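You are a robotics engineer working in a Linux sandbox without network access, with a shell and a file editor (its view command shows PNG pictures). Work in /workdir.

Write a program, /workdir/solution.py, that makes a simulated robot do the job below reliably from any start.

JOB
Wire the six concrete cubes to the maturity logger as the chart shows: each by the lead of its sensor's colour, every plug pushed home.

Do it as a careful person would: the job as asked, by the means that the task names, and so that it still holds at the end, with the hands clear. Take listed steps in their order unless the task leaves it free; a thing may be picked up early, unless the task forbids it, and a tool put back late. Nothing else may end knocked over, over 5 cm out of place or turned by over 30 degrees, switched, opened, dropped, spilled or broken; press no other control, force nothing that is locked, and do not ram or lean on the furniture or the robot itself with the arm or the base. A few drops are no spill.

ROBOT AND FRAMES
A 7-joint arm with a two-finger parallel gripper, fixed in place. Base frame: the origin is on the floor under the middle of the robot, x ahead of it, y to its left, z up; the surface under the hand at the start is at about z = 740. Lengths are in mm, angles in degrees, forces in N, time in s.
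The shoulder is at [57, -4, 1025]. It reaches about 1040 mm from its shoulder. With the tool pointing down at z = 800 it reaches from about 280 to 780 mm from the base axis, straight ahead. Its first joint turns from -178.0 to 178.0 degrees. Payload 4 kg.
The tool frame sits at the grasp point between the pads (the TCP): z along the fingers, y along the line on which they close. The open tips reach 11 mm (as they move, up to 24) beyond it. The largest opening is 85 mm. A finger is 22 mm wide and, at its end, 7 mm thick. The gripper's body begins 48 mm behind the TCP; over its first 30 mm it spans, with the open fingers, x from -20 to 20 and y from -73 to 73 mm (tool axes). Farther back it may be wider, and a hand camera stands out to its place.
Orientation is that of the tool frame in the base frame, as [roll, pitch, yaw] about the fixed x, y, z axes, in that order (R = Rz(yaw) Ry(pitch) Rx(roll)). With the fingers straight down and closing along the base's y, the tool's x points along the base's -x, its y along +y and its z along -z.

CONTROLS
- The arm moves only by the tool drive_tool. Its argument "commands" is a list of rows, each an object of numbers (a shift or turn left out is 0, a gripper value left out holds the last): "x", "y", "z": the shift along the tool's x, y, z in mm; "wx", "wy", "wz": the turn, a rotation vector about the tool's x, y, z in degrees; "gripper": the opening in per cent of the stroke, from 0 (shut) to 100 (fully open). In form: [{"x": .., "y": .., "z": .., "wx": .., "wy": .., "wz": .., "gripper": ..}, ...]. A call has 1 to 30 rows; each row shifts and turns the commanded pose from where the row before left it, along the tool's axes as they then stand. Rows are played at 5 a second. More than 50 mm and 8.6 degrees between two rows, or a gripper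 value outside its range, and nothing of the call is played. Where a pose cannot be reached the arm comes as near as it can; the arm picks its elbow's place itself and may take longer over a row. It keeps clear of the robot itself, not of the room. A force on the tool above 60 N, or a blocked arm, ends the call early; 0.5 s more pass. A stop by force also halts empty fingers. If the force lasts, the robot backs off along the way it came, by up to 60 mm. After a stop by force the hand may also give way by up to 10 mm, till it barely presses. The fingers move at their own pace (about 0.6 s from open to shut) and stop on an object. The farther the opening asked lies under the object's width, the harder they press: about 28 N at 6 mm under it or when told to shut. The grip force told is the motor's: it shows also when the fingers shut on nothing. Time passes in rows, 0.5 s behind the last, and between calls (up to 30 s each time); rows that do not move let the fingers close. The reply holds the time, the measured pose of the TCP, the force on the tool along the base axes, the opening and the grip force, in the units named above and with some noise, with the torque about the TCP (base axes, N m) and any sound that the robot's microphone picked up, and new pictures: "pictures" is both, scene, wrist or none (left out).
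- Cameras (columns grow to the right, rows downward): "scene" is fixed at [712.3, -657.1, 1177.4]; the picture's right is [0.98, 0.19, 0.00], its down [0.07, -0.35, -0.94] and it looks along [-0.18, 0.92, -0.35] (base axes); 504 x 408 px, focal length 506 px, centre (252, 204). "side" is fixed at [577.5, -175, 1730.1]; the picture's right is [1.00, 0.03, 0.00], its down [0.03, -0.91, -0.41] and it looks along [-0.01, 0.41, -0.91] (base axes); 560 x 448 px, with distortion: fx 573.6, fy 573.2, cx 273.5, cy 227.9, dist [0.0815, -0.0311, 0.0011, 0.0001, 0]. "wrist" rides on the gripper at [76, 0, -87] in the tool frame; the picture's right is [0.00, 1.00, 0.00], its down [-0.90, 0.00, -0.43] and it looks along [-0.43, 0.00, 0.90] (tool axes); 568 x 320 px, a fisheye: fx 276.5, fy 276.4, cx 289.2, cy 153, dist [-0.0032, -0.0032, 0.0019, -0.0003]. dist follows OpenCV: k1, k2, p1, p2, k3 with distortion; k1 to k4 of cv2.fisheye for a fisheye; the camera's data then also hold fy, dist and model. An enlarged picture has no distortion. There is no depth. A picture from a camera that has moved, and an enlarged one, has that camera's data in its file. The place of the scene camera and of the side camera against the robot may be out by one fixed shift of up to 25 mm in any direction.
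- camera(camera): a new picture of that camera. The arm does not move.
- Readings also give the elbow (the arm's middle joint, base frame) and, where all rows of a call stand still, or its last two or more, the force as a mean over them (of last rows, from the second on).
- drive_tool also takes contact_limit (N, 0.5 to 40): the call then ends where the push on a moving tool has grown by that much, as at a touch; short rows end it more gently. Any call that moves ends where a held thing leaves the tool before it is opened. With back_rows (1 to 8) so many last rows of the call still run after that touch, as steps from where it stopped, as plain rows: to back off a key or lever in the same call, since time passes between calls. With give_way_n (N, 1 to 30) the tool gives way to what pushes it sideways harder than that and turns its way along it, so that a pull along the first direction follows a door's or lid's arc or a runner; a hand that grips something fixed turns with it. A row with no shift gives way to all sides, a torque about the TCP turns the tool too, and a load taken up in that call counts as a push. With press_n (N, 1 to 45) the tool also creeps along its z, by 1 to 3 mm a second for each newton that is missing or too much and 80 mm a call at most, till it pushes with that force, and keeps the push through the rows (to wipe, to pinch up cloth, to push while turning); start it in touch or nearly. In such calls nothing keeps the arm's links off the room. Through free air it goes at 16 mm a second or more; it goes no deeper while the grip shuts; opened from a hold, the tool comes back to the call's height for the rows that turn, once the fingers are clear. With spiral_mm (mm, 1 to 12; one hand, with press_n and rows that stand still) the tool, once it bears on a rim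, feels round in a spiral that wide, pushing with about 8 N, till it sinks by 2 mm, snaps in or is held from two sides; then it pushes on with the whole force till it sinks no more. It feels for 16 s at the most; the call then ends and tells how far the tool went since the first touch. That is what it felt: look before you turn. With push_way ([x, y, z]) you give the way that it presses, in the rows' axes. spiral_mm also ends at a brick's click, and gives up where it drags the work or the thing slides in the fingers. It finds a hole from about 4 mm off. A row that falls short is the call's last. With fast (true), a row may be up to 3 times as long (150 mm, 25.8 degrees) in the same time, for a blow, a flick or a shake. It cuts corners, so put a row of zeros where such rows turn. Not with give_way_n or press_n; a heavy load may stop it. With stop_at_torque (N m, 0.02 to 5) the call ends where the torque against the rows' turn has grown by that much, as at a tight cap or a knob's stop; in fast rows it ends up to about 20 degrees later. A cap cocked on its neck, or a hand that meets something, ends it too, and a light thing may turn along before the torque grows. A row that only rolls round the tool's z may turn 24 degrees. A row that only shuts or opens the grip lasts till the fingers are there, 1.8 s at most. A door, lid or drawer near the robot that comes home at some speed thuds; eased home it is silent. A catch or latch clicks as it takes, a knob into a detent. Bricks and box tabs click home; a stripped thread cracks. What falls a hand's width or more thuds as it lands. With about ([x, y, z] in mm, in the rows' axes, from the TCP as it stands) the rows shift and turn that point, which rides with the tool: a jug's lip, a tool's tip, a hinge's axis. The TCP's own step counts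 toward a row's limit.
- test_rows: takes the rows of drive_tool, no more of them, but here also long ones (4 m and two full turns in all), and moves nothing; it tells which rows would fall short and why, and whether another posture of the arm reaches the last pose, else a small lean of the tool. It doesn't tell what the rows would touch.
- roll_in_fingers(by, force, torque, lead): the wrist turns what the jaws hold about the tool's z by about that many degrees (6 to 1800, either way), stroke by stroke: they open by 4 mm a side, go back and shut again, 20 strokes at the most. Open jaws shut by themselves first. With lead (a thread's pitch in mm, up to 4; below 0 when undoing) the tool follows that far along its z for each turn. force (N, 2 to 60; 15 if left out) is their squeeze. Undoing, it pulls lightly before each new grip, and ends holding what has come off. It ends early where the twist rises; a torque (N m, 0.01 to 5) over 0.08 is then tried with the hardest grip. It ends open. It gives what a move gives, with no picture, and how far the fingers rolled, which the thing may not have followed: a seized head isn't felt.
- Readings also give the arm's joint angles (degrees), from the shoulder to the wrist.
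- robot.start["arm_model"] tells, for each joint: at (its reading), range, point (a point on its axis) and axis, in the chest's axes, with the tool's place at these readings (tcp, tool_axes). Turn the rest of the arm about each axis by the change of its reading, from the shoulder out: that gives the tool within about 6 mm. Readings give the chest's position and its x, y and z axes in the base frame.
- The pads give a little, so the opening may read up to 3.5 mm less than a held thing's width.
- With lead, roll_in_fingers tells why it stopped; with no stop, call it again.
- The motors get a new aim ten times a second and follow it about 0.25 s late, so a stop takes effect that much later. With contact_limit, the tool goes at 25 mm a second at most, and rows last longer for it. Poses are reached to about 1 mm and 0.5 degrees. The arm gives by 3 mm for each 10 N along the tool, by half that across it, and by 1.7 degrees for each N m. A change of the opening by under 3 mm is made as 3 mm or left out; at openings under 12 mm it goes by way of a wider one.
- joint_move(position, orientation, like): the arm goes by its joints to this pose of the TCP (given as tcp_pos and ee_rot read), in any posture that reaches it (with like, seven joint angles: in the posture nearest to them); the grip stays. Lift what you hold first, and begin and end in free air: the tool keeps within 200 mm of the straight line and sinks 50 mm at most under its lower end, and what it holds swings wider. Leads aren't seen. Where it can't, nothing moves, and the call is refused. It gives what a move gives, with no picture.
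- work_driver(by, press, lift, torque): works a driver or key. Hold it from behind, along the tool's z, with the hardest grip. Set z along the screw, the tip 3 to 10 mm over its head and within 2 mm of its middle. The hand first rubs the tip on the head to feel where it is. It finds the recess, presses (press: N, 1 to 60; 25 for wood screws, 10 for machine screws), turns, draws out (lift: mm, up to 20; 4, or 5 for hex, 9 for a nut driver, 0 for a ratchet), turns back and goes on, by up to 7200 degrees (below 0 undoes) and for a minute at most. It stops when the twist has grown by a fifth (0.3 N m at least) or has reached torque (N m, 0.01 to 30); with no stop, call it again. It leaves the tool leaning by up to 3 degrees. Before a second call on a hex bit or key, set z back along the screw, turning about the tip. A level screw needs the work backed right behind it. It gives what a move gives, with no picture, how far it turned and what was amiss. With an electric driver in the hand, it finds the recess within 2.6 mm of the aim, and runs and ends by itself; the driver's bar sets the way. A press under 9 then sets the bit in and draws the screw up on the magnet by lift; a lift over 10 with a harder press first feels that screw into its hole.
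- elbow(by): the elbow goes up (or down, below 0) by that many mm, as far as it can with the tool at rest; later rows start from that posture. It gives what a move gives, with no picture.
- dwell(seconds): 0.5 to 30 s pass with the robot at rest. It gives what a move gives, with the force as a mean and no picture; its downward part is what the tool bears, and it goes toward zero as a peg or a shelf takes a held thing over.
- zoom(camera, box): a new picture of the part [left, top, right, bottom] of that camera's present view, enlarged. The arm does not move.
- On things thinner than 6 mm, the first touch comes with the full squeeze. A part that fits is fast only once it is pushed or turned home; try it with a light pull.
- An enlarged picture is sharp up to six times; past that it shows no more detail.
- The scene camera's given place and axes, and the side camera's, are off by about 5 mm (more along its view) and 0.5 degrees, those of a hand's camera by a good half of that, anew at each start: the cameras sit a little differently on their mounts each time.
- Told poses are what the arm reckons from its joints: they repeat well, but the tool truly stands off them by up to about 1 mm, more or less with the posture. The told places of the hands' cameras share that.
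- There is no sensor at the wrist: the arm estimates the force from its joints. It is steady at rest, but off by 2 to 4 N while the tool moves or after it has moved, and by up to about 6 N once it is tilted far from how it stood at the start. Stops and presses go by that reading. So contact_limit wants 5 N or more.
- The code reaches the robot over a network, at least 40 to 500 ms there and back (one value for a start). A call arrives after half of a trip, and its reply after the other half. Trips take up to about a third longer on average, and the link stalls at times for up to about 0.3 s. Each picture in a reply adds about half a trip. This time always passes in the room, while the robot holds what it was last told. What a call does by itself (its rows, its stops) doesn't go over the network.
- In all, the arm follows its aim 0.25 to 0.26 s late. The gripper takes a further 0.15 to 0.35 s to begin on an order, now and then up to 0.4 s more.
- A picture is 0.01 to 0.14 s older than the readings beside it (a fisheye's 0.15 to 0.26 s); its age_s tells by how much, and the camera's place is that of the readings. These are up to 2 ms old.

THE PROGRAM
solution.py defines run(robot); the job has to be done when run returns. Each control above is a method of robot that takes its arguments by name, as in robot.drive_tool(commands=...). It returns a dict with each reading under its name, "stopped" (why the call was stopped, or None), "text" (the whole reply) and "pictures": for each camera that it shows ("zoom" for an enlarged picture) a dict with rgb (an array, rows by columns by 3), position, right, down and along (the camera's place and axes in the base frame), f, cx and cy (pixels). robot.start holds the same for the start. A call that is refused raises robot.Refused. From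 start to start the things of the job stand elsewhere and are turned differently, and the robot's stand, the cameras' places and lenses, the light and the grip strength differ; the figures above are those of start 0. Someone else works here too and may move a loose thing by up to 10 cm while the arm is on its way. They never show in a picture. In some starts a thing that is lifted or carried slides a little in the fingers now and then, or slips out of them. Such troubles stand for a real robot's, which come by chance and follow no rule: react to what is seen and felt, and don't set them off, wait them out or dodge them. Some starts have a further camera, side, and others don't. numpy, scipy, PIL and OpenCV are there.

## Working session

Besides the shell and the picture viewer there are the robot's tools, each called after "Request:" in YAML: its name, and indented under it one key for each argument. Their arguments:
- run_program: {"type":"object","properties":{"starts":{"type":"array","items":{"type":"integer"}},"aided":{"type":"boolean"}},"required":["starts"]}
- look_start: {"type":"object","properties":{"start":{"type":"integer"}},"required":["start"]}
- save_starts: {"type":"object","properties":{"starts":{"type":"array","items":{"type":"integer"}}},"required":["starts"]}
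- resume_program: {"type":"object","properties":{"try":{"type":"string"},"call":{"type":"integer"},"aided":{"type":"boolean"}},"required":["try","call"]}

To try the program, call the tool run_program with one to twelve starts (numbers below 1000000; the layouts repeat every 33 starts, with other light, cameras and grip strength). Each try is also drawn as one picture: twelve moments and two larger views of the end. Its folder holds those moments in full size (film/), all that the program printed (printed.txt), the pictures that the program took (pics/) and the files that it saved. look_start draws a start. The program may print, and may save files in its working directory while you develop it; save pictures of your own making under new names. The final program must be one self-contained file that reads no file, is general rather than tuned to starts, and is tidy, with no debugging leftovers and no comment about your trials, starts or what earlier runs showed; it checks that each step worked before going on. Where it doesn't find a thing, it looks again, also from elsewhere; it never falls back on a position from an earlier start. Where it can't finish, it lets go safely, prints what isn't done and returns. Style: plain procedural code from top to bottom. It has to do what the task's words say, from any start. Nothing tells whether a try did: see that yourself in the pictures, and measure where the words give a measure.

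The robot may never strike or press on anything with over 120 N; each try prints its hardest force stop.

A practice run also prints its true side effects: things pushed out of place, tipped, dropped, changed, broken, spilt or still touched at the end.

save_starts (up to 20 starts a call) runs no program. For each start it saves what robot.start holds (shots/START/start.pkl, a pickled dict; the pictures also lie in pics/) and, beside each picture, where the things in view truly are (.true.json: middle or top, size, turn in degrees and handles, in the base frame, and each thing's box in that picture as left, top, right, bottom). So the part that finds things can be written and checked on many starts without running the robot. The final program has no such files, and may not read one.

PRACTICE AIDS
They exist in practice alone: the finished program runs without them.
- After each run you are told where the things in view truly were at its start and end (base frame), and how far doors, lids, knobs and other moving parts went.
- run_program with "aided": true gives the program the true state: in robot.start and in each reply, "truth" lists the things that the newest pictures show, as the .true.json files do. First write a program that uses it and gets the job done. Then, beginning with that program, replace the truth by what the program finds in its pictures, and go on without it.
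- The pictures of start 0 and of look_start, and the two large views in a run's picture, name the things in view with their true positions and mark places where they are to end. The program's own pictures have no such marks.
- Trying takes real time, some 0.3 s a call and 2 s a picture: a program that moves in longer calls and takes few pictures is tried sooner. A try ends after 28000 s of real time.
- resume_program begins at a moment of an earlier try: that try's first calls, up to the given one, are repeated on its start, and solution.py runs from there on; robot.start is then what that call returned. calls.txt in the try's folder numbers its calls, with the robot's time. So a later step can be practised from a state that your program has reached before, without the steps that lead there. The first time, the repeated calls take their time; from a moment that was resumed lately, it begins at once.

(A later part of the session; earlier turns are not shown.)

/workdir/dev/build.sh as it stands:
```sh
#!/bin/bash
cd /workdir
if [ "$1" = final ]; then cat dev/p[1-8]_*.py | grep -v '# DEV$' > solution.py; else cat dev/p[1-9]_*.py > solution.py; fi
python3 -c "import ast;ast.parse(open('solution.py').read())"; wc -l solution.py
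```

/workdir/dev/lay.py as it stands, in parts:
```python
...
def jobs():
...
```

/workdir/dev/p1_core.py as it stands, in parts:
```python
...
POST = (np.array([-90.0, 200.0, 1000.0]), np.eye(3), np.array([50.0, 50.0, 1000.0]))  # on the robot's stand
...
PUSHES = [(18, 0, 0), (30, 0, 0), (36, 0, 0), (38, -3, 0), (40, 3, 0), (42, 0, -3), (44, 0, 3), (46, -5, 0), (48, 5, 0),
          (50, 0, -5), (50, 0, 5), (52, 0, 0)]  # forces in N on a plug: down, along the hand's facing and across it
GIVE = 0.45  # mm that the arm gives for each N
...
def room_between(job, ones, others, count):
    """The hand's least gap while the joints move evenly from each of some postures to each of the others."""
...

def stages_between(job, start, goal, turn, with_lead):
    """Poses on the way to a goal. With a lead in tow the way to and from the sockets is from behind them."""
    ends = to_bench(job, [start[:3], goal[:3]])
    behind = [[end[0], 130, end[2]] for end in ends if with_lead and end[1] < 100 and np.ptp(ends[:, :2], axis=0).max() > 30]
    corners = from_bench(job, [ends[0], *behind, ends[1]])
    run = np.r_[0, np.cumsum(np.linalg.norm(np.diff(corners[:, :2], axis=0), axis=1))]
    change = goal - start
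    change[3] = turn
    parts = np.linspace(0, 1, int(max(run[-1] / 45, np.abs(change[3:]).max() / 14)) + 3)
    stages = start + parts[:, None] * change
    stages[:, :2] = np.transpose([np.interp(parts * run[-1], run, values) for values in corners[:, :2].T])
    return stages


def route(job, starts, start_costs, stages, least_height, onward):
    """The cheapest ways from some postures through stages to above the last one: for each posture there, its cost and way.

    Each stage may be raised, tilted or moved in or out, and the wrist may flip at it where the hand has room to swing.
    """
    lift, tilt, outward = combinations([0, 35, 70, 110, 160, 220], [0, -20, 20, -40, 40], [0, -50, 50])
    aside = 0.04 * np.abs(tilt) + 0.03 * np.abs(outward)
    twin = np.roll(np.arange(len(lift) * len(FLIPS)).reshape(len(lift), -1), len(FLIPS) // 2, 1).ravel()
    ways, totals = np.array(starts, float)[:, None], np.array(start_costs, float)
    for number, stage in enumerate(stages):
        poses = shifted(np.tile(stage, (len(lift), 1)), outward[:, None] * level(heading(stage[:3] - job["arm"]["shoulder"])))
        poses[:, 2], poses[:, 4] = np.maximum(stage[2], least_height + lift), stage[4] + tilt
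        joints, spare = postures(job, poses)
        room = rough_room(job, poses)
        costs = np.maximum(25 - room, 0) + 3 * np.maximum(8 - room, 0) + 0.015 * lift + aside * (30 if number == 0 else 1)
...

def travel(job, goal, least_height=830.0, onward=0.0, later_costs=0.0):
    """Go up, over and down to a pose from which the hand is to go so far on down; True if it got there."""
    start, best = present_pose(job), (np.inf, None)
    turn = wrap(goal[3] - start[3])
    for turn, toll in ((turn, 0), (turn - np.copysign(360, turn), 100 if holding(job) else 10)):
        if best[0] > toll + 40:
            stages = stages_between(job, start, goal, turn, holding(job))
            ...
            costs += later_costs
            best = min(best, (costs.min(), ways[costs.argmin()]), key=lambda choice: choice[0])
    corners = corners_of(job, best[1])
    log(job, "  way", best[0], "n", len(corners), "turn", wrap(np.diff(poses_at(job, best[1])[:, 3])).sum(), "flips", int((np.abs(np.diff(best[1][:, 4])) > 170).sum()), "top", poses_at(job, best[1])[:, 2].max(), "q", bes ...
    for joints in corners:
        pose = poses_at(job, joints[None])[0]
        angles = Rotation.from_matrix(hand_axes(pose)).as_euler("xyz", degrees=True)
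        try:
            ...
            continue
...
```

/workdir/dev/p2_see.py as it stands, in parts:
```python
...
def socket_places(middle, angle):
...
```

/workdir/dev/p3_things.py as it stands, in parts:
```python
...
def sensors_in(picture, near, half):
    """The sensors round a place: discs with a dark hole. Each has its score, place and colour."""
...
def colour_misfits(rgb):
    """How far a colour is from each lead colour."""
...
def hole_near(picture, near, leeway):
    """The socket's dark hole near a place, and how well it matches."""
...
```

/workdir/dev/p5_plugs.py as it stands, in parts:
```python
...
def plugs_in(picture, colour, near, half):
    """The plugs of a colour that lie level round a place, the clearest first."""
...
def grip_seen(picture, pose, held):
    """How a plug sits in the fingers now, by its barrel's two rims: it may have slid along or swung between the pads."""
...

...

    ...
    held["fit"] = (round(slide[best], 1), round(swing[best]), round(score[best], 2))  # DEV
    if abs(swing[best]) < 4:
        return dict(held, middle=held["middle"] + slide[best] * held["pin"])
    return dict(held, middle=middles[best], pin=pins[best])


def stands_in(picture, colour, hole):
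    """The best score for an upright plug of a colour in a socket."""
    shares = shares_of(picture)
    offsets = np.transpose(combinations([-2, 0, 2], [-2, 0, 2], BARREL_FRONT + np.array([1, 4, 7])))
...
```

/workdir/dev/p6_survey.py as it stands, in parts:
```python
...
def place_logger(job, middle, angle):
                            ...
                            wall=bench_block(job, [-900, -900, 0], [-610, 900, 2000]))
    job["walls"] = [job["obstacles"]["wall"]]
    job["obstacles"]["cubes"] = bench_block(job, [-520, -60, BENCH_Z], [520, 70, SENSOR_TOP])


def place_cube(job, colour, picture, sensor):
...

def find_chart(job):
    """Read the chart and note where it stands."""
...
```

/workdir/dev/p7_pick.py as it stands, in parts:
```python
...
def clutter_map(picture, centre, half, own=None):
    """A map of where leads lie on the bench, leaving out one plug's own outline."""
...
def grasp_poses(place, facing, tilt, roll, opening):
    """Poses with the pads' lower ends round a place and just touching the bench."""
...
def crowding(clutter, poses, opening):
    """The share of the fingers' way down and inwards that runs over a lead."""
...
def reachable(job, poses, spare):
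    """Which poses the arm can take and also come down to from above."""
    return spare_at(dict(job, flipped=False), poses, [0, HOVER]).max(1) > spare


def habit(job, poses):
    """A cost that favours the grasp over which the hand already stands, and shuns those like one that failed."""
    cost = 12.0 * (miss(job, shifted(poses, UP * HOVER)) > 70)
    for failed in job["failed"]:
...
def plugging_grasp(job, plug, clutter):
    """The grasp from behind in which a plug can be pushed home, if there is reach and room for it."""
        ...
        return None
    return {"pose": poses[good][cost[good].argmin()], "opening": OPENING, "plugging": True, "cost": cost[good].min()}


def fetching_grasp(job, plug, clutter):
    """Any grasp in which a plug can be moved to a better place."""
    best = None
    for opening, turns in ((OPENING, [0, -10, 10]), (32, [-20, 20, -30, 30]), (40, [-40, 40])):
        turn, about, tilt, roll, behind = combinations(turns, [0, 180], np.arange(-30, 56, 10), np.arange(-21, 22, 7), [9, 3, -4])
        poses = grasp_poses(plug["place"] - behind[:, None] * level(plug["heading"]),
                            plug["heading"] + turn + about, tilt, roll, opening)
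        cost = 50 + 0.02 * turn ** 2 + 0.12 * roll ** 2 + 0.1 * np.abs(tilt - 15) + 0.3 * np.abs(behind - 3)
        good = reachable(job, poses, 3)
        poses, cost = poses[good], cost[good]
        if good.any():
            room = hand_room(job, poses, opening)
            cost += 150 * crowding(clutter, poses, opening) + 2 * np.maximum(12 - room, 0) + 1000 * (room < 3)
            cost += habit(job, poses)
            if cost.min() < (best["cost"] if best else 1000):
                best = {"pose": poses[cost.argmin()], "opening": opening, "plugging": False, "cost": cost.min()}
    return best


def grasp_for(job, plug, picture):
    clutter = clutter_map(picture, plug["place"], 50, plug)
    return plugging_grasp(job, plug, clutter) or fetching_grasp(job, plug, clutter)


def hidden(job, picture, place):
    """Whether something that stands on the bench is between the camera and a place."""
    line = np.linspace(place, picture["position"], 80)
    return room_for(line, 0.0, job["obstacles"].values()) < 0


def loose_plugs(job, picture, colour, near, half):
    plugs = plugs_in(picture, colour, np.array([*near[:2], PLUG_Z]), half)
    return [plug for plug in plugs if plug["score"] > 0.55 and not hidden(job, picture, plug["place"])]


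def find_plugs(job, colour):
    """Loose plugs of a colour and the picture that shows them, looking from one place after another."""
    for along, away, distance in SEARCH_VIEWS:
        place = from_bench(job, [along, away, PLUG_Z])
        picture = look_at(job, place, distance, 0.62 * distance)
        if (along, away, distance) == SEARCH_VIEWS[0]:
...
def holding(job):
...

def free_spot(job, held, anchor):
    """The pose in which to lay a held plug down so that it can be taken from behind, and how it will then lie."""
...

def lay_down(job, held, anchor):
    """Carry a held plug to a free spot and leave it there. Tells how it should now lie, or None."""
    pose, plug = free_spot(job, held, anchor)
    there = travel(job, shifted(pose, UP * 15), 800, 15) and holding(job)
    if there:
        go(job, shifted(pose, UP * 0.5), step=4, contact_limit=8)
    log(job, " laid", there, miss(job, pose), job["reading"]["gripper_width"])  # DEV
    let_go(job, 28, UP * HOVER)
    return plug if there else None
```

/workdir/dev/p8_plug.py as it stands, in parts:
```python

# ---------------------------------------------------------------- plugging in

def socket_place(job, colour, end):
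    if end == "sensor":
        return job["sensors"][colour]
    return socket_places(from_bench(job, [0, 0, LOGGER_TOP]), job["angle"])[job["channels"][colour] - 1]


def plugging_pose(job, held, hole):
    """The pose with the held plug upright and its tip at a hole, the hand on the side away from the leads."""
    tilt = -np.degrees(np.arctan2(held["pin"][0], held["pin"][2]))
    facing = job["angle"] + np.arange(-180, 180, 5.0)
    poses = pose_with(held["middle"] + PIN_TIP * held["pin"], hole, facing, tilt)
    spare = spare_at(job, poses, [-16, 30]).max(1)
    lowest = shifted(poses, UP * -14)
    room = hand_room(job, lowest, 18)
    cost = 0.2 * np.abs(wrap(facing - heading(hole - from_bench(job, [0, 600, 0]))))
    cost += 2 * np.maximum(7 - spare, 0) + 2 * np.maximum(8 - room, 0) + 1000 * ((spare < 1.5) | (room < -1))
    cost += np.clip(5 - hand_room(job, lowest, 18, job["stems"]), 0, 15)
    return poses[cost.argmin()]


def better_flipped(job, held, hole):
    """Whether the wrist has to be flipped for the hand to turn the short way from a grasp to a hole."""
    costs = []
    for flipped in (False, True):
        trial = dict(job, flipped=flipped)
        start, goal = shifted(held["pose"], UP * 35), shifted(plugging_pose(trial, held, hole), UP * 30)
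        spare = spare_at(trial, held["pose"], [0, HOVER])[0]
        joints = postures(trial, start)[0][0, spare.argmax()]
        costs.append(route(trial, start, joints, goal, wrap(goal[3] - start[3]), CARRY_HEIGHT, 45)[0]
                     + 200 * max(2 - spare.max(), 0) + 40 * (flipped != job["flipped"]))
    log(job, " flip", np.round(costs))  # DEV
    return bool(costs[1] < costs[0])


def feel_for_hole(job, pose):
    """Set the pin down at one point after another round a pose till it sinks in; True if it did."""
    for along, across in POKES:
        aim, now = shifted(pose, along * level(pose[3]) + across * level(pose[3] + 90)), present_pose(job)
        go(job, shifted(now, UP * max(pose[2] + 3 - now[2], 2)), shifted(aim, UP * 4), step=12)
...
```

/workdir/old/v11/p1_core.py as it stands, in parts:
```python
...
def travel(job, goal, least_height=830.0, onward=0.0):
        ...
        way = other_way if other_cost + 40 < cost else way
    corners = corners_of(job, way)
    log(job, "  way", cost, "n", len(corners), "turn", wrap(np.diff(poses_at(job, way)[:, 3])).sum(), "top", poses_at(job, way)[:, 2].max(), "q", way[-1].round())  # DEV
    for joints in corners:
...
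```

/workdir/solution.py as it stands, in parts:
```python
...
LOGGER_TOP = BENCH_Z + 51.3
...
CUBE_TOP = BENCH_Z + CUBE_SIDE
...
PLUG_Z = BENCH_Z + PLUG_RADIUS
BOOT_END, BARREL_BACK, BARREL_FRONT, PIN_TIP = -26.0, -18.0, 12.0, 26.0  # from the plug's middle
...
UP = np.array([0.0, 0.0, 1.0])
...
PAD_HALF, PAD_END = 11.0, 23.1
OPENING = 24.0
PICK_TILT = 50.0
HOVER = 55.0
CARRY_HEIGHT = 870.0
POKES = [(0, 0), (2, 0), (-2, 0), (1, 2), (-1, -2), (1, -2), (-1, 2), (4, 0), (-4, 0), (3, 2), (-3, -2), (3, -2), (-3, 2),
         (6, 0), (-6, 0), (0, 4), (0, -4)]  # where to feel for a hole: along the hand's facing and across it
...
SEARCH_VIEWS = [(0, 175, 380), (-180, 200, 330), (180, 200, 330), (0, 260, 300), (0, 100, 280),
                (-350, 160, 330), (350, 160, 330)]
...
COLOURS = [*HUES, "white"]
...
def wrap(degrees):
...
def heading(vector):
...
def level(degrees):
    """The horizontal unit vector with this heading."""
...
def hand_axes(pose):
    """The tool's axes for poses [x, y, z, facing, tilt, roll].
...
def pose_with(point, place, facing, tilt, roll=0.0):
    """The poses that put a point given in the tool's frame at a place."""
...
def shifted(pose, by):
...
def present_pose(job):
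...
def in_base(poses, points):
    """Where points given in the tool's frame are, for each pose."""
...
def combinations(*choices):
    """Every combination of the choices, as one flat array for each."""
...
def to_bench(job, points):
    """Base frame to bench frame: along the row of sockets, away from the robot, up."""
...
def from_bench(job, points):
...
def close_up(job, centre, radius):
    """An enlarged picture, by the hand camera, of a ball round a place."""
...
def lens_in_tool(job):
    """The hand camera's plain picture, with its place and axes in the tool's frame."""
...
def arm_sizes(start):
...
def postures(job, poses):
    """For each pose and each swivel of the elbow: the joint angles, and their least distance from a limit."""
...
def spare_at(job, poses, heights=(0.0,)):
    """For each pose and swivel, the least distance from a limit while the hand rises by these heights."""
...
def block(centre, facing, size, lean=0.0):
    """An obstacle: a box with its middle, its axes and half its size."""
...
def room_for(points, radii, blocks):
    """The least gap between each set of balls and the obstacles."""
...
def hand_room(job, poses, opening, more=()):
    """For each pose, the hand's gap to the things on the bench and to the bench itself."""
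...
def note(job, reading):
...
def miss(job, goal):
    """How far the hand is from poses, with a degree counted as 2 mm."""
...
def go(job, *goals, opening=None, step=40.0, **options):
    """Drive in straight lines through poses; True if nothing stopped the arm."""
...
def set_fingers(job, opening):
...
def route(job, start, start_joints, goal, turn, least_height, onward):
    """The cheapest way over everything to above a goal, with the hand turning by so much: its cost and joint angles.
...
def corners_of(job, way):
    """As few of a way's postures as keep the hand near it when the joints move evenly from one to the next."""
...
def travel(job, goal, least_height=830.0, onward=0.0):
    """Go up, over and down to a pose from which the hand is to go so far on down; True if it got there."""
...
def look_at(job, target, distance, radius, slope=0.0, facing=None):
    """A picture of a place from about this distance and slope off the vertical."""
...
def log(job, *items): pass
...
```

```bash
cd /workdir; python3 - <<'E'
p='dev/p5_plugs.py';s=open(p).read()
s=s[:s.index('\n\ndef stands_in')]
s=s.replace('''    if abs(swing[best]) < 4:
''','''    if score[best] < 0.62:
        return held
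    if abs(swing[best]) < 6:
''')
open(p,'w').write(s)

p='dev/p6_survey.py';s=open(p).read()
s=s.replace('job["walls"] = [job["obstacles"]["wall"]]','job["walls"] = [POST, job["obstacles"]["wall"]]')
s=s.replace('''def find_chart(job):''','''def find_cube_again(job, colour):
    """Look for a sensor round the place where it last stood."""
    place = job["sensors"][colour]
    for slope in (0, 25):
        picture = look_at(job, place, 300, 190, slope, job["angle"] + 90)
        for sensor in sensors_in(picture, place, 150):
            if sensor["score"] > 0.45 and COLOURS[colour_misfits(sensor["rgb"]).argmin()] == colour:
                log(job, " cube again", sensor["score"], sensor["place"] - place)  # DEV
                place_cube(job, colour, picture, sensor["place"])
                return


def find_chart(job):''')
open(p,'w').write(s)

p='dev/p7_pick.py';s=open(p).read()
s=s.replace('dict(job, flipped=False)','job')
a=s.index('def fetching_grasp(');b=s.index('def free_spot(')
s=s[:a]+'''def fetching_grasp(job, plug, clutter):
    """Any grasp in which a plug can be moved to a better place; held upright, the pads can stay above the leads beside it."""
    best = None
    for opening, turns in ((18, [0]), (OPENING, [0, -10, 10]), (32, [-20, 20, -30, 30]), (40, [-40, 40])):
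        turn, about, tilt, roll, behind = combinations(turns, [0, 180], np.arange(-30, 56, 10), np.arange(-21, 22, 7), [9, 3, -4, -9])
        poses = grasp_poses(plug["place"] - behind[:, None] * level(plug["heading"]),
                            plug["heading"] + turn + about, tilt, roll, opening)
        cost = 50 + 0.02 * turn ** 2 + 0.12 * roll ** 2 + 0.1 * np.abs(tilt - 15) + 0.3 * np.abs(behind - 3) + 4 * (opening < OPENING)
        good = reachable(job, poses, 3)
        poses, cost, upright = poses[good], cost[good], ((np.abs(tilt) <= 10) & (roll == 0))[good]
        if good.any():
            room, crowd = hand_room(job, poses, opening), crowding(clutter, poses, opening)
            cost += np.where(upright, 70, 200) * crowd + 2 * np.maximum(12 - room, 0) + 1000 * (room < 3) + habit(job, poses)
            pick = cost.argmin()
            if cost[pick] < (best["cost"] if best else 1000):
                best = {"pose": poses[pick], "opening": opening, "plugging": False, "cost": cost[pick],
                        "height": 3.6 if upright[pick] and crowd[pick] > 0.02 else 1.2}
    return best


def grasp_for(job, plug, picture):
    clutter = clutter_map(picture, plug["place"], 50, plug)
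    return plug["score"] > 0.55 and plugging_grasp(job, plug, clutter) or fetching_grasp(job, plug, clutter)


def hidden(job, picture, place):
    """Whether something that stands on the bench is between the camera and a place."""
    line = np.linspace(place, picture["position"], 80)
    return room_for(line, 0.0, job["obstacles"].values()) < 0


def loose_plugs(job, picture, colour, near, half, least):
    """The plugs of a colour on the bench round a place, leaving out faint ones next to clear ones or found wrong before."""
    plugs = [plug for plug in plugs_in(picture, colour, np.array([*near[:2], PLUG_Z]), half)
             if plug["score"] > least and not hidden(job, picture, plug["place"])
             and (plug["score"] > 0.7 or all(np.linalg.norm(plug["place"] - place) > 15 for place in job["mistaken"]))]
    return [plug for plug in plugs if plug["score"] > plugs[0]["score"] - 0.35]


def overview(job, view):
    along, away, distance = view[:3]
    place = from_bench(job, [along, away, PLUG_Z])
    picture = look_at(job, place, distance, 0.62 * distance)
    if view == SEARCH_VIEWS[0]:
        job["clutter"] = clutter_map(picture, place, 260)
    return picture, place, 0.7 * distance


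def choose_plug(job, colour):
    """A loose plug of a colour and a grasp for it; of two, the one more hemmed in, as the other will be pulled about."""
    for view in SEARCH_VIEWS:
        picture, place, half = overview(job, view)
        plugs = loose_plugs(job, picture, colour, place, half, view[3])[:2]
        for plug in sorted(plugs, key=lambda plug: room_for(plug["place"][None], 0.0, job["obstacles"].values())):
            grasp = grasp_for(job, plug, picture)
            log(job, colour, [(round(p["score"], 2), to_bench(job, p["place"])[:2].round().tolist(), round(wrap(p["heading"] - job["angle"]))) for p in plugs], grasp and (round(grasp["cost"]), np.round(wrap(grasp["pose"][3:] - [plug["heading"], 0, 0])).tolist()))  # DEV
            if grasp:
                return plug, grasp
    return None, None


def held_as(plug, pose):
    """A plug's middle and pin in the tool's frame once the fingers have shut on it at a pose."""
    axes = hand_axes(pose)
    along = np.cross([0, 1, 0], UP @ axes)
    along *= np.sign(along @ (level(plug["heading"]) @ axes)) / np.linalg.norm(along)
    return {"colour": plug["colour"], "middle": (plug["place"] - pose[:3]) @ axes * [1, 0, 1], "pin": along, "pose": pose}


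def come_over(job, plug, grasp, hole):
    """Bring the open fingers over a plug and look again from there, till the grasp stands."""
    for _ in range(4):
        later_costs = carrying_costs(job, held_as(plug, grasp["pose"]), hole) if grasp["plugging"] else 0.0
        if not travel(job, shifted(grasp["pose"], UP * HOVER), onward=HOVER, later_costs=later_costs):
            job["failed"].append(grasp["pose"])
            break
        if job["reading"]["gripper_width"] < 55:
            set_fingers(job, 60)
        picture = close_up(job, plug["place"], 65)
        plugs = loose_plugs(job, picture, plug["colour"], plug["place"], 60, 0.36)
        log(job, " near", [(round(p["score"], 2), (p["place"] - plug["place"]).round(1)[:2].tolist(), round(wrap(p["heading"] - plug["heading"]))) for p in plugs])  # DEV
        if not plugs:
            job["mistaken"].append(plug["place"])
            job["failed"].append(grasp["pose"])
            break
        plug, planned = min(plugs, key=lambda other: np.linalg.norm(other["place"] - plug["place"])), grasp
        grasp = grasp_for(job, plug, picture)
        if not grasp:
            break
        if miss(job, shifted(grasp["pose"], UP * HOVER)) < 70 and grasp["plugging"] <= planned["plugging"]:
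            return plug, grasp
    return None, None


def take(job, plug, grasp):
    """Lower the fingers round a plug, shut them and lift it. Tells how it is held, or None."""
    pose = grasp["pose"]
    if go(job, shifted(pose, UP * HOVER), opening=grasp["opening"]) and go(job, shifted(pose, UP * 16), step=20):
        go(job, shifted(pose, UP * -3), step=2.5, contact_limit=6)
    touch, width = present_pose(job)[2] - pose[2], 0.0
    if touch < 8:
        go(job, shifted(pose, UP * (touch + (grasp["height"] if touch < 2.2 else 0.3))))
        width = set_fingers(job, 0)
    log(job, " take", grasp["plugging"], "touch", touch, "width", width, "miss", miss(job, pose), "up", grasp["height"])  # DEV
    if not 9 < width < 26:
        job["failed"].append(pose)
        if plug["score"] < 0.7:
            job["mistaken"].append(plug["place"])
        let_go(job, grasp["opening"], UP * HOVER)
        return None
    held = dict(held_as(plug, present_pose(job)), firm=grasp["plugging"] and touch < 2.2 and width < 13.5)
    go(job, shifted(present_pose(job), UP * 35), step=15)
    return held if holding(job) else None


def let_go(job, opening, away):
    set_fingers(job, opening)
    go(job, shifted(present_pose(job), away), step=15)


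'''+s[b:]
s=s.replace('''"plugging": True, "cost": cost[good].min()}''','''"plugging": True, "cost": cost[good].min(), "height": 1.2}''')
a=s.index('def lay_down(')
s=s[:a]+'''def lay_down(job, held, anchor):
    """Carry a held plug to a free spot and leave it there. Tells how it should now lie, or None."""
    pose, plug = free_spot(job, held, anchor)
    there = travel(job, shifted(pose, UP * 15), 800, 15) and holding(job)
    if holding(job):
        now = present_pose(job)
        go(job, shifted(now, UP * (pose[2] + 0.5 - now[2])), step=4, contact_limit=8)
    log(job, " laid", there, miss(job, pose), job["reading"]["gripper_width"])  # DEV
    let_go(job, 28, UP * HOVER)
    return plug if there else None
'''
open(p,'w').write(s)

open('dev/p8_plug.py','w').write('''

# ---------------------------------------------------------------- plugging in

def socket_place(job, colour, end):
    if end == "sensor":
        return job["sensors"][colour]
    return socket_places(from_bench(job, [0, 0, LOGGER_TOP]), job["angle"])[job["channels"][colour] - 1]


def upright_at(held, hole, facing):
    """The poses with a held plug upright and its tip at a hole."""
    return pose_with(held["middle"] + PIN_TIP * held["pin"], hole, facing, -np.degrees(np.arctan2(held["pin"][0], held["pin"][2])))


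def plugging_pose(job, held, hole):
    """The pose in which to put a held plug into a hole, with the hand on the side away from the leads if it can be."""
    facing = job["angle"] + np.arange(-180, 180, 5.0)
    poses = upright_at(held, hole, facing)
    spare = spare_at(job, poses, [-16, 30]).max(1)
    lowest = shifted(poses, UP * -14)
    room = hand_room(job, lowest, 18)
    cost = 0.2 * np.abs(wrap(facing - heading(hole - from_bench(job, [0, 600, 0])))) + habit(job, poses)
    cost += 2 * np.maximum(7 - spare, 0) + 2 * np.maximum(8 - room, 0) + 1000 * ((spare < 1.5) | (room < -1))
    cost += np.clip(5 - hand_room(job, lowest, 18, job["stems"].values()), 0, 15)
    return poses[cost.argmin()]


def carrying_costs(job, held, hole):
    """For each posture of the arm at a grasp, how much harder than from the best it is to carry the plug to a hole."""
    over_hole, lifted = shifted(plugging_pose(job, held, hole), UP * 30), shifted(held["pose"], UP * 35)
    spare = spare_at(job, over_hole, [0, -45])[0]
    stages = stages_between(job, over_hole, lifted, wrap(lifted[3] - over_hole[3]), True)
    costs, _ = route(job, postures(job, over_hole)[0][0], np.maximum(14 - spare, 0) + 200 * np.maximum(2 - spare, 0),
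                     stages, CARRY_HEIGHT, 35)
    return np.minimum(2 * (costs - costs.min()), 300)


def feel_for_hole(job, pose, pokes):
    """Set the pin down at one point after another round a pose till it sinks in; True if it did."""
    for along, across in pokes:
        aim, now = shifted(pose, along * level(pose[3]) + across * level(pose[3] + 90)), present_pose(job)
        go(job, shifted(now, UP * max(pose[2] + 3 - now[2], 2)), shifted(aim, UP * 4), step=12)
        go(job, shifted(aim, UP * -16), step=1.6, contact_limit=12)
        depth = pose[2] - present_pose(job)[2]
        log(job, " poke", along, across, "depth", depth, job["reading"]["gripper_width"])  # DEV
        if (along, across) == (0, 0) or depth > 5.8: close_up(job, in_base(pose, [[10, 0, 25]])[0], 40)  # DEV
        if not holding(job):
            break
        if depth > 5.8:
            return True
    return False


def set_in(job, held, end, blind):
    """Carry a held plug to its socket and stand it in the hole; 'blind' allows that where the hole doesn't show.

    Tells the pose in which the fingers can then push on the plug's shoulder, or None.
    """
    hole = socket_place(job, held["colour"], end)
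    pose = plugging_pose(job, held, hole)
    if not travel(job, shifted(pose, UP * 30), CARRY_HEIGHT, 45):
        log(job, " CARRY FAILED", job["reading"]["gripper_width"])  # DEV
        job["failed"].append(pose)
        return None
    for pokes in (POKES[:7], POKES):
        if not holding(job):
            break
        picture = close_up(job, hole + 35 * UP, 58)
        before = held  # DEV
        held = grip_seen(picture, present_pose(job), held)
        seen, match = hole_near(picture, hole, 4 if end == "logger" else 15)
        log(job, " hole", "facing", wrap(pose[3] - job["angle"]), match, (seen - hole) @ level(np.array([pose[3], pose[3] + 90])).T, "fit", before["fit"])  # DEV
        job["held"] = held  # DEV
        if match > 0.7 + 0.012 * np.linalg.norm(seen - hole):
            hole = seen
        elif not blind:
            break
        pose = upright_at(held, hole, pose[3])
        if go(job, shifted(pose, UP * 18)) and feel_for_hole(job, pose, pokes):
            now = present_pose(job)
            shoulder = in_base(now, [held["middle"] + BARREL_BACK * held["pin"]])[0]
            return pose_with([PAD_HALF, 0, PAD_END], shoulder + 3 * UP, now[3], np.clip(now[4], -50, -30))
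        go(job, shifted(pose, UP * 30), step=10)
    return None


def bear_down(job, pushes):
    """Push straight down with one force after another till a click is heard, then ease off.

    A plug jams under a small sideways force, so that is steered as well, and varied.
    """
    pose, clicks = present_pose(job), job["clicks"]
    ways = np.array([-UP, -level(pose[3]), -level(pose[3] + 90)])
    at_rest = np.array(note(job, job["robot"].dwell(seconds=0.5))["wrist_force"])

    def push_with(wanted, most):
        step = np.clip(GIVE * (wanted + ways @ (job["reading"]["wrist_force"] - at_rest)), [-25, -2.5, -2.5], [most, 2.5, 2.5])
        shift = (step - [0, 0.13 * step[0], 0]) @ ways @ hand_axes(pose) / 3
        note(job, job["robot"].drive_tool(commands=[dict(zip("xyz", map(float, shift)))] * 3 + [{"x": 0.0}] * 3))
        log(job, "  bear", wanted, step, -ways @ (job["reading"]["wrist_force"] - at_rest), -ways @ (present_pose(job) - pose)[:3], job["reading"]["gripper_width"], job["clicks"] - clicks, job["reading"]["stopped"] or "")  # DEV

    for wanted in pushes:
        push_with(wanted, 10)
        if job["clicks"] > clicks or job["reading"]["stopped"] or present_pose(job)[2] < pose[2] - 18:
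            break
    push_with((3, 0, 0), 0)


def push_home(job, pose):
    """Shut the fingers on the boot of a plug that stands in its socket and push till it clicks. Tells whether they met it."""
    clicks, met = job["clicks"], False
    for _ in range(4):
        set_fingers(job, 19)
        go(job, pose, step=10)
        width = set_fingers(job, 0)
        log(job, " boot", width)  # DEV
        if width > 9:
            pose = shifted(pose, UP * 3)
        elif width > 2:
            met = True
            bear_down(job, PUSHES)
        else:
            pose = shifted(pose, UP * -2.5)
        log(job, " push", width, "click", job["clicks"] - clicks)  # DEV
        close_up(job, in_base(pose, [[PAD_HALF, 0, PAD_END]])[0] - 13 * UP, 40)  # DEV
        if job["clicks"] > clicks:
            break
    return met


def note_plug(job, colour, end, stands):
    """Add or remove the obstacles that a plug in a socket and its lead make."""
    hole = socket_place(job, colour, end)
    for kind, size in (("obstacles", [11, 11, 38]), ("stems", [8, 8, 90]), ("cables", [70, 70, 80])):
        job[kind].pop((colour, end, "plug"), None)
        if stands:
            job[kind][colour, end, "plug"] = block(hole + UP * size[2] / 2, job["angle"], size)


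def hole_open(picture, hole):
    return hole_near(picture, hole, 6)[1] > 0.8


def finish_plug(job, colour, end, clicks):
    """Push a standing plug home and draw the hand back; it no longer counts as standing if it clicked or is gone."""
    pose, hole = job["standing"][colour, end], socket_place(job, colour, end)
    away, met = -45 * hand_axes(pose)[:, 2], True
    if miss(job, pose) > 40:
        set_fingers(job, 30)
        if not travel(job, shifted(pose, away), onward=35):
            return
    if job["clicks"] == clicks:
        met = push_home(job, pose)
    let_go(job, 20, away)
    if job["clicks"] > clicks:
        job["plugged"].add((colour, end))
    elif met and not hole_open(close_up(job, hole + 15 * UP, 50), hole):
        note_plug(job, colour, end, True)
        return
    del job["standing"][colour, end]
    note_plug(job, colour, end, job["clicks"] > clicks)


def connect(job, colour, end):
    """Put a loose plug of a colour into the logger or the sensor, trying again where a step fails."""
    other = "sensor" if end == "logger" else "logger"
    anchor = socket_place(job, colour, other) if (colour, other, "plug") in job["obstacles"] else None
    laid, blind, job["failed"], job["mistaken"] = None, end == "logger", [], []
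    log(job, "==", colour, end)  # DEV
    for _ in range(8):
        clicks = job["clicks"]
        if (colour, end) not in job["standing"]:
            if laid:
                pose = grasp_poses(laid["place"] - 9 * level(laid["heading"]), laid["heading"], PICK_TILT, 0, OPENING)
                plug, grasp, laid = laid, {"pose": pose, "plugging": True}, None
            else:
                plug, grasp = choose_plug(job, colour)
                if not plug:
                    return
            plug, grasp = come_over(job, plug, grasp, socket_place(job, colour, end))
            held = plug and take(job, plug, grasp)
            if not held:
                continue
            clicks = job["clicks"]
            pose = set_in(job, held, end, blind) if held["firm"] else None
            if pose is None:
                laid = lay_down(job, held, anchor) if holding(job) else None
                if held["firm"] and not blind:
                    find_cube_again(job, colour)
                    blind = True
                continue
            job["standing"][colour, end] = pose
        finish_plug(job, colour, end, clicks)
        if (colour, end) in job["plugged"] or (colour, end) in job["standing"]:
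            return


def nearest_first(job):
    """The colours by how far behind the row their plugs lie, so that no finished lead comes to lie on a loose one."""
    picture, place, half = overview(job, SEARCH_VIEWS[0])
    aways = {colour: [to_bench(job, plug["place"])[1] for plug in loose_plugs(job, picture, colour, place, half, 0.5)]
             for colour in COLOURS}
    return sorted(COLOURS, key=lambda colour: np.mean(aways[colour] or [1000]))


def inspect(job):
    """Look along the row and strike every socket whose hole shows off the list of those that are done."""
    for along in (-315, 0, 315):
        picture = look_at(job, from_bench(job, [along, 20, CUBE_TOP]), 340, 200, 15)
        for colour, end in sorted(job["plugged"]):
            hole = socket_place(job, colour, end)
            if abs(to_bench(job, hole)[0] - along) < 180 and hole_open(picture, hole):
                log(job, "OPEN", colour, end)  # DEV
                job["plugged"].remove((colour, end))
                note_plug(job, colour, end, False)


def run(robot):
    job = {"robot": robot, "reading": robot.start, "arm": arm_sizes(robot.start), "camera error": np.zeros(6), "clicks": 0,
           "obstacles": {}, "walls": [POST], "cables": {}, "stems": {}, "sensors": {}, "standing": {}, "plugged": set(),
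           "failed": [], "mistaken": []}
    job["lens"] = lens_in_tool(job)
    for step, thing in ((find_logger, "logger"), (find_cubes, "six cubes"), (find_chart, "chart")):
        if not step(job):
            print(f"Nothing is wired: the {thing} could not be made out.")
            return
    ends = left = [(colour, end) for colour in nearest_first(job) for end in ("logger", "sensor")]
    for _ in range(2):
        for colour, end in left:
            connect(job, colour, end)
        inspect(job)
        left = [item for item in ends if item not in job["plugged"]]
        if not left:
            break
    for colour, end in left:
        print(f"Not done: the {colour} lead is not home in its {end}.")
    print("plugged", len(job["plugged"]), "t", job["reading"]["t"])  # DEV
''')
E
sed -i 's/cost = 12.0 \* (miss(job, shifted(poses, UP \* HOVER)) > 70)/cost = 12.0 * (miss(job, shifted(poses, UP * HOVER)) > 70)/' dev/p7_pick.py; dev/build.sh; python3 -m pyflakes solution.py 2>/dev/null | head
cat > dev/t15.py <<'E'
from lay import *
import time
J=jobs()
for s,job in J.items():
    job.update(stems={},cables={},failed=[],mistaken=[],walls=[POST,job['obstacles']['wall']]);job['obstacles'].pop('cubes',None)
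    job['reading']['gripper_force']=0
    out=''
    t0=time.time()
    for c in 'white blue green purple yellow red'.split():
        for e in('logger','sensor'):
            plug={'colour':c,'place':from_bench(job,[0,200,PLUG_Z]),'heading':job['angle']+(0 if c in('white','green','yellow') else 150)}
            g=grasp_poses(plug['place']-9*level(plug['heading']),plug['heading'],PICK_TILT,0,OPENING)
            if not reachable(job,g[None],3)[0]:
                plug['heading']=job['angle']+90;g=grasp_poses(plug['place']-9*level(plug['heading']),plug['heading'],PICK_TILT,0,OPENING)
            held=held_as(plug,g);hole=socket_place(job,c,e);p=plugging_pose(job,held,hole)
            cc=carrying_costs(job,held,hole);k=np.argmin(cc+200*np.maximum(2-spare_at(job,g,[0,55])[0],0))
            st=shifted(g,35*UP);goal=shifted(p,30*UP)
            costs,ways=route(job,[postures(job,st)[0][0,k]],[0],stages_between(job,st,goal,wrap(goal[3]-st[3]),True),CARRY_HEIGHT,45)
            w=ways[costs.argmin()];cs=np.array([w[0],*corners_of(job,w)])
            out+=' %s%s f%d k%d c%d n%d%s r%d|'%(c[0],e[0],wrap(p[3]-job['angle']),k,costs.min(),len(cs)-1,'F'*int((np.abs(np.diff(w[:,4]))>170).sum()),room_between(job,cs[:-1],cs[1:],20).min())
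            note_plug(job,c,e,True)
    print(s,round(time.time()-t0),out)
E
python3 dev/t15.py
```

```text
1424 solution.py
0 6  wl f-85 k1 c11 n4 r20| ws f-130 k16 c32 n3 r24| bl f-90 k7 c32 n5 r20| bs f-70 k13 c27 n8 r25| gl f-105 k1 c25 n4 r29| gs f-115 k14 c22 n7 r18| pl f-90 k7 c31 n5 r5| ps f-105 k13 c38 n10 r5| yl f-80 k4 c14 n3 r25| ys f-65 k4 c5710 n8 r-11| rl f-80 k11 c37 n3 r5| rs f-130 k5 c26 n7 r5|
1 5  wl f-85 k1 c14 n4 r22| ws f-105 k16 c34 n6 r29| bl f-85 k8 c32 n5 r20| bs f-75 k12 c32 n5 r26| gl f-105 k0 c31 n4 r23| gs f-115 k14 c37 n7 r13| pl f-90 k8 c35 n5 r24| ps f-70 k12 c43 n5 r20| yl f-100 k0 c23 n4 r29| ys f-65 k4 c21 n6 r20| rl f-80 k7 c35 n4 r26| rs f-120 k5 c12 n6 r21|
11 6  wl f-85 k1 c11 n3 r25| ws f-140 k14 c32 n4 r28| bl f-75 k11 c33 n3 r29| bs f-70 k12 c27 n6 r24| gl f-95 k1 c27 n4 r20| gs f-115 k15 c22 n5 r22| pl f-85 k7 c38 n4 r-8| ps f-90 k13 c31 n5 r-8| yl f-85 k1 c17 n4 r25| ys f-60 k4 c33 n8 r14| rl f-70 k11 c38 n3 r-8| rs f-125 k5 c18 n4 r-8|
13 7  wl f-85 k4 c17 n4 r23| ws f-160 k14 c33 n5 r22| bl f-60 k12 c40 n5 r26| bs f-70 k12 c18 n4 r22| gl f-80 k4 c24 n4 r19| gs f-115 k14 c35 n5 r8| pl f-70 k12 c43 n6 r-5| ps f-85 k12 c12 n5 r-5| yl f-80 k4 c16 n5 r29| ys f-60 k4 c16 n5 r23| rl f95 k4 c19 n3 r-5| rs f-135 k4 c20 n5 r-5|
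15 6  wl f-85 k4 c10 n4 r23| ws f-70 k4 c18 n5 r27| bl f-95 k12 c28 n3 r29| bs f-75 k13 c25 n6 r21| gl f-105 k2 c18 n3 r21| gs f-25 k4 c13 n5 r29| pl f-90 k12 c29 n4 r19| ps f-125 k13 c42 n9 r19| yl f-100 k4 c16 n4 r24| ys f-85 k4 c8210 n7 r3| rl f-95 k12 c36 n5 r14| rs f-155 k4 c20 n5 r14|
18 5  wl f-85 k0 c13 n4 r21| ws f-110 k16 c40 n5 r29| bl f-95 k8 c31 n4 r25| bs f-75 k13 c35 n7 r23| gl f-105 k0 c27 n4 r18| gs f-115 k13 c36 n8 r14| pl f-90 k8 c30 n4 r21| ps f-80 k12 c50 n8 r21| yl f-105 k0 c21 n3 r23| ys f-60 k4 c8144 n7 r8| rl f-80 k7 c30 n4 r21| rs f-115 k5 c14 n4 r21|
19 5  wl f-85 k5 c13 n4 r29| ws f-145 k15 c32 n4 r20| bl f-85 k7 c35 n4 r25| bs f-70 k13 c27 n6 r25| gl f-100 k5 c23 n4 r20| gs f-100 k16 c36 n5 r28| pl f-90 k7 c36 n4 r6| ps f-95 k13 c35 n7 r6| yl f-80 k5 c16 n3 r24| ys f-65 k5 c3481 n7 r0| rl f-75 k12 c46 n7 r6| rs f-130 k6 c23 n5 r6|
2 7  wl f-85 k3 c15 n4 r29| ws f-155 k14 c30 n5 r22| bl f-65 k11 c41 n5 r24| bs f-75 k12 c21 n5 r23| gl f-85 k4 c25 n4 r20| gs f-115 k14 c34 n5 r9| pl f-75 k12 c43 n3 r20| ps f-80 k13 c31 n6 r20| yl f-90 k4 c15 n4 r29| ys f-65 k4 c15 n4 r22| rl f-65 k17 c67 n5 r20| rs f-125 k4 c18 n4 r20|
4 6  wl f-85 k4 c10 n4 r23| ws f-80 k4 c21 n4 r22| bl f-95 k12 c28 n4 r27| bs f-75 k13 c26 n7 r25| gl f-105 k2 c18 n3 r22| gs f-25 k4 c13 n5 r24| pl f-90 k12 c29 n4 r7| ps f-120 k13 c48 n10 r7| yl f-95 k4 c17 n3 r27| ys f-85 k4 c10378 n9 r-33| rl f-95 k12 c37 n5 r7| rs f-150 k4 c24 n6 r7|
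6 6  wl f-85 k1 c11 n3 r25| ws f-140 k14 c33 n4 r29| bl f-75 k11 c32 n3 r26| bs f-75 k13 c28 n7 r18| gl f-90 k1 c23 n4 r22| gs f-115 k15 c30 n5 r14| pl f-85 k7 c39 n4 r13| ps f-90 k13 c30 n5 r13| yl f-90 k0 c17 n4 r27| ys f-65 k4 c27 n6 r19| rl f-70 k11 c38 n4 r13| rs f-120 k5 c19 n4 r13|
7 7  wl f-85 k4 c17 n4 r23| ws f-160 k14 c34 n5 r22| bl f-60 k12 c40 n6 r18| bs f-75 k12 c20 n4 r23| gl f-80 k4 c24 n5 r19| gs f-115 k14 c25 n5 r18| pl f-70 k12 c43 n6 r-14| ps f-80 k12 c16 n6 r-14| yl f-90 k4 c19 n4 r28| ys f-65 k4 c15 n7 r20| rl f95 k4 c19 n3 r-14| rs f-140 k4 c18 n4 r-14|
```

```bash
cd /workdir; python3 - <<'E'
p='dev/p1_core.py';s=open(p).read()
a=s.index('def stages_between(');b=s.index('    corners = from_bench(job, [ends[0]')
s=s[:a]+'''def stages_between(job, start, goal, turn, berth):
    """Poses on the way to a goal, which keeps a berth behind the row of sockets till it is near its ends."""
    ends = to_bench(job, [start[:3], goal[:3]]) if berth else np.array([start[:3], goal[:3]])
    towards = np.clip((ends[::-1, 0] - ends[:, 0]) / 3, -60, 60)
    behind = [[end[0] + shift, berth, end[2]] for end, shift in zip(ends, towards) if berth and end[1] < berth - 30]
'''+s[b:]
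s=s.replace('''    corners = from_bench(job, [ends[0], *behind, ends[1]])
''','''    corners = from_bench(job, [ends[0], *behind, ends[1]]) if berth else ends
''')
a=s.index('def travel(');b=s.index('    corners = corners_of(job, best[1])')
s=s[:a]+'''def ways_to(job, start, starts, start_costs, goal, with_lead, least_height, onward):
    """For each posture above a goal, the cost of the best way there and its joint angles.

    A lead in tow is kept behind the row of sockets, and is not wound round the hand, where that can be done.
    """
    turn, found = wrap(goal[3] - start[3]), []
    other_turn = turn - np.copysign(360, turn)
    choices = [(turn, 130, 0), (turn, 80, 40), (other_turn, 130, 100), (turn, 0, 150)] if with_lead else [(turn, 0, 0), (other_turn, 0, 10)]
    for turn, berth, toll in choices:
        if all(costs.min() > toll + 30 for costs, _ in found):
            found.append(route(job, starts, start_costs + toll, stages_between(job, start, goal, turn, berth), least_height, onward))
    best = np.argmin([costs for costs, _ in found], 0)
    return np.min([costs for costs, _ in found], 0), [found[choice][1][posture] for posture, choice in enumerate(best)]


def travel(job, goal, least_height=830.0, onward=0.0, later_costs=0.0):
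    """Go up, over and down to a pose from which the hand is to go so far on down; True if it got there."""
    costs, ways = ways_to(job, present_pose(job), [job["reading"]["joint angles"]], np.zeros(1), goal, holding(job), least_height, onward)
    way = ways[np.argmin(costs + later_costs)]
'''+s[b:]
s=s.replace('corners = corners_of(job, best[1])','corners = corners_of(job, way)').replace('best[0], "n"','costs.min(), np.min(costs + later_costs), "n"').replace('best[1]','way')
s=s.replace('[0, -50, 50])\n    aside','[0, -50, 50, -110])\n    aside')
s=s.replace('''    corners = corners_of(job, way)
    log(job, "  way", costs.min(), np.min(costs + later_costs), "n", len(corners),''','''    log(job, "  way", costs.min(), np.min(costs + later_costs), "n", len(corners_of(job, way)),''').replace('    for joints in corners:\n','    for joints in corners_of(job, way):\n')
open(p,'w').write(s)
p='dev/p8_plug.py';s=open(p).read()
a=s.index('    stages = stages_between(job, over_hole');b=s.index('    return np.minimum(2 * (costs')
s=s[:a]+'''    start_costs = np.maximum(14 - spare, 0) + 200 * np.maximum(2 - spare, 0)
    costs, _ = ways_to(job, over_hole, postures(job, over_hole)[0][0], start_costs, lifted, True, CARRY_HEIGHT, 35)
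'''+s[b:]
open(p,'w').write(s)
s=open('dev/t15.py').read()
s=s.replace("route(job,[postures(job,st)[0][0,k]],[0],stages_between(job,st,goal,wrap(goal[3]-st[3]),True),CARRY_HEIGHT,45)","ways_to(job,st,[postures(job,st)[0][0,k]],np.zeros(1),goal,True,CARRY_HEIGHT,45)")
s=s.replace("            out+=","            if costs.min()>45 or c=='yellow' and e=='sensor': out+=")
open('dev/t15.py','w').write(s)
E
grep -n "def corners_of" -B3 dev/p1_core.py; grep -n 'best\[' dev/p1_core.py; python3 dev/t15.py
```

```text
444-    return totals[best], ways[best]
445-
446-
447:def corners_of(job, way):
0 9  ys f-65 k4 c42 n6 r15|
1 8  ys f-65 k4 c14 n6 r24|
11 9  ys f-60 k4 c23 n6 r14|
13 10  ys f-60 k4 c17 n4 r14|
15 8  ys f-85 k4 c31 n6 r26|
18 7  ys f-60 k4 c32 n7 r23|
19 8  ys f-65 k5 c35 n7 r20|
2 10  ys f-65 k4 c10 n5 r21| rl f-65 k17 c68 n6 r20|
4 8  ps f-120 k13 c45 n7 r7| ys f-85 k4 c49 n6 r23|
6 9  ys f-65 k4 c14 n4 r15|
7 10  ys f-65 k4 c17 n5 r21|
```

```bash
cd /workdir; ls; ls dev; cat dev/build.sh; wc -l dev/p*.py
```

```text
dev
old
pics
runs
shots
solution.py
start0
a.png
b.png
base0.py
build.sh
c.png
cal.pkl
ds.pkl
ds.py
e1.py
e2.py
e3.py
e4.py
ends.py
held.py
hov.py
ins.py
jobs.pkl
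kin0.py
lay.py
lg.sh
mont.py
multi.py
p1_core.py
p2_see.py
p3_things.py
p4_chart.py
p5_plugs.py
p6_survey.py
p7_pick.py
p8_plug.py
p9_dev.py
pics.py
rp.py
show.py
t1.py
t10.py
t11.py
t12.py
t13.py
t14.py
t15.py
t2.py
t3.py
t4.py
t5.py
t6.py
t7.py
t8.py
t9.py
util0.py
x1.py
x2.py
x3.py
#!/bin/bash
cd /workdir
if [ "$1" = final ]; then cat dev/p[1-8]_*.py | grep -v '# DEV$' > solution.py; else cat dev/p[1-9]_*.py > solution.py; fi
python3 -c "import ast;ast.parse(open('solution.py').read())"; wc -l solution.py
  522 dev/p1_core.py
   84 dev/p2_see.py
   93 dev/p3_things.py
   71 dev/p4_chart.py
   84 dev/p5_plugs.py
   87 dev/p6_survey.py
  236 dev/p7_pick.py
  237 dev/p8_plug.py
   18 dev/p9_dev.py
   13 dev/pics.py
 1445 total
```

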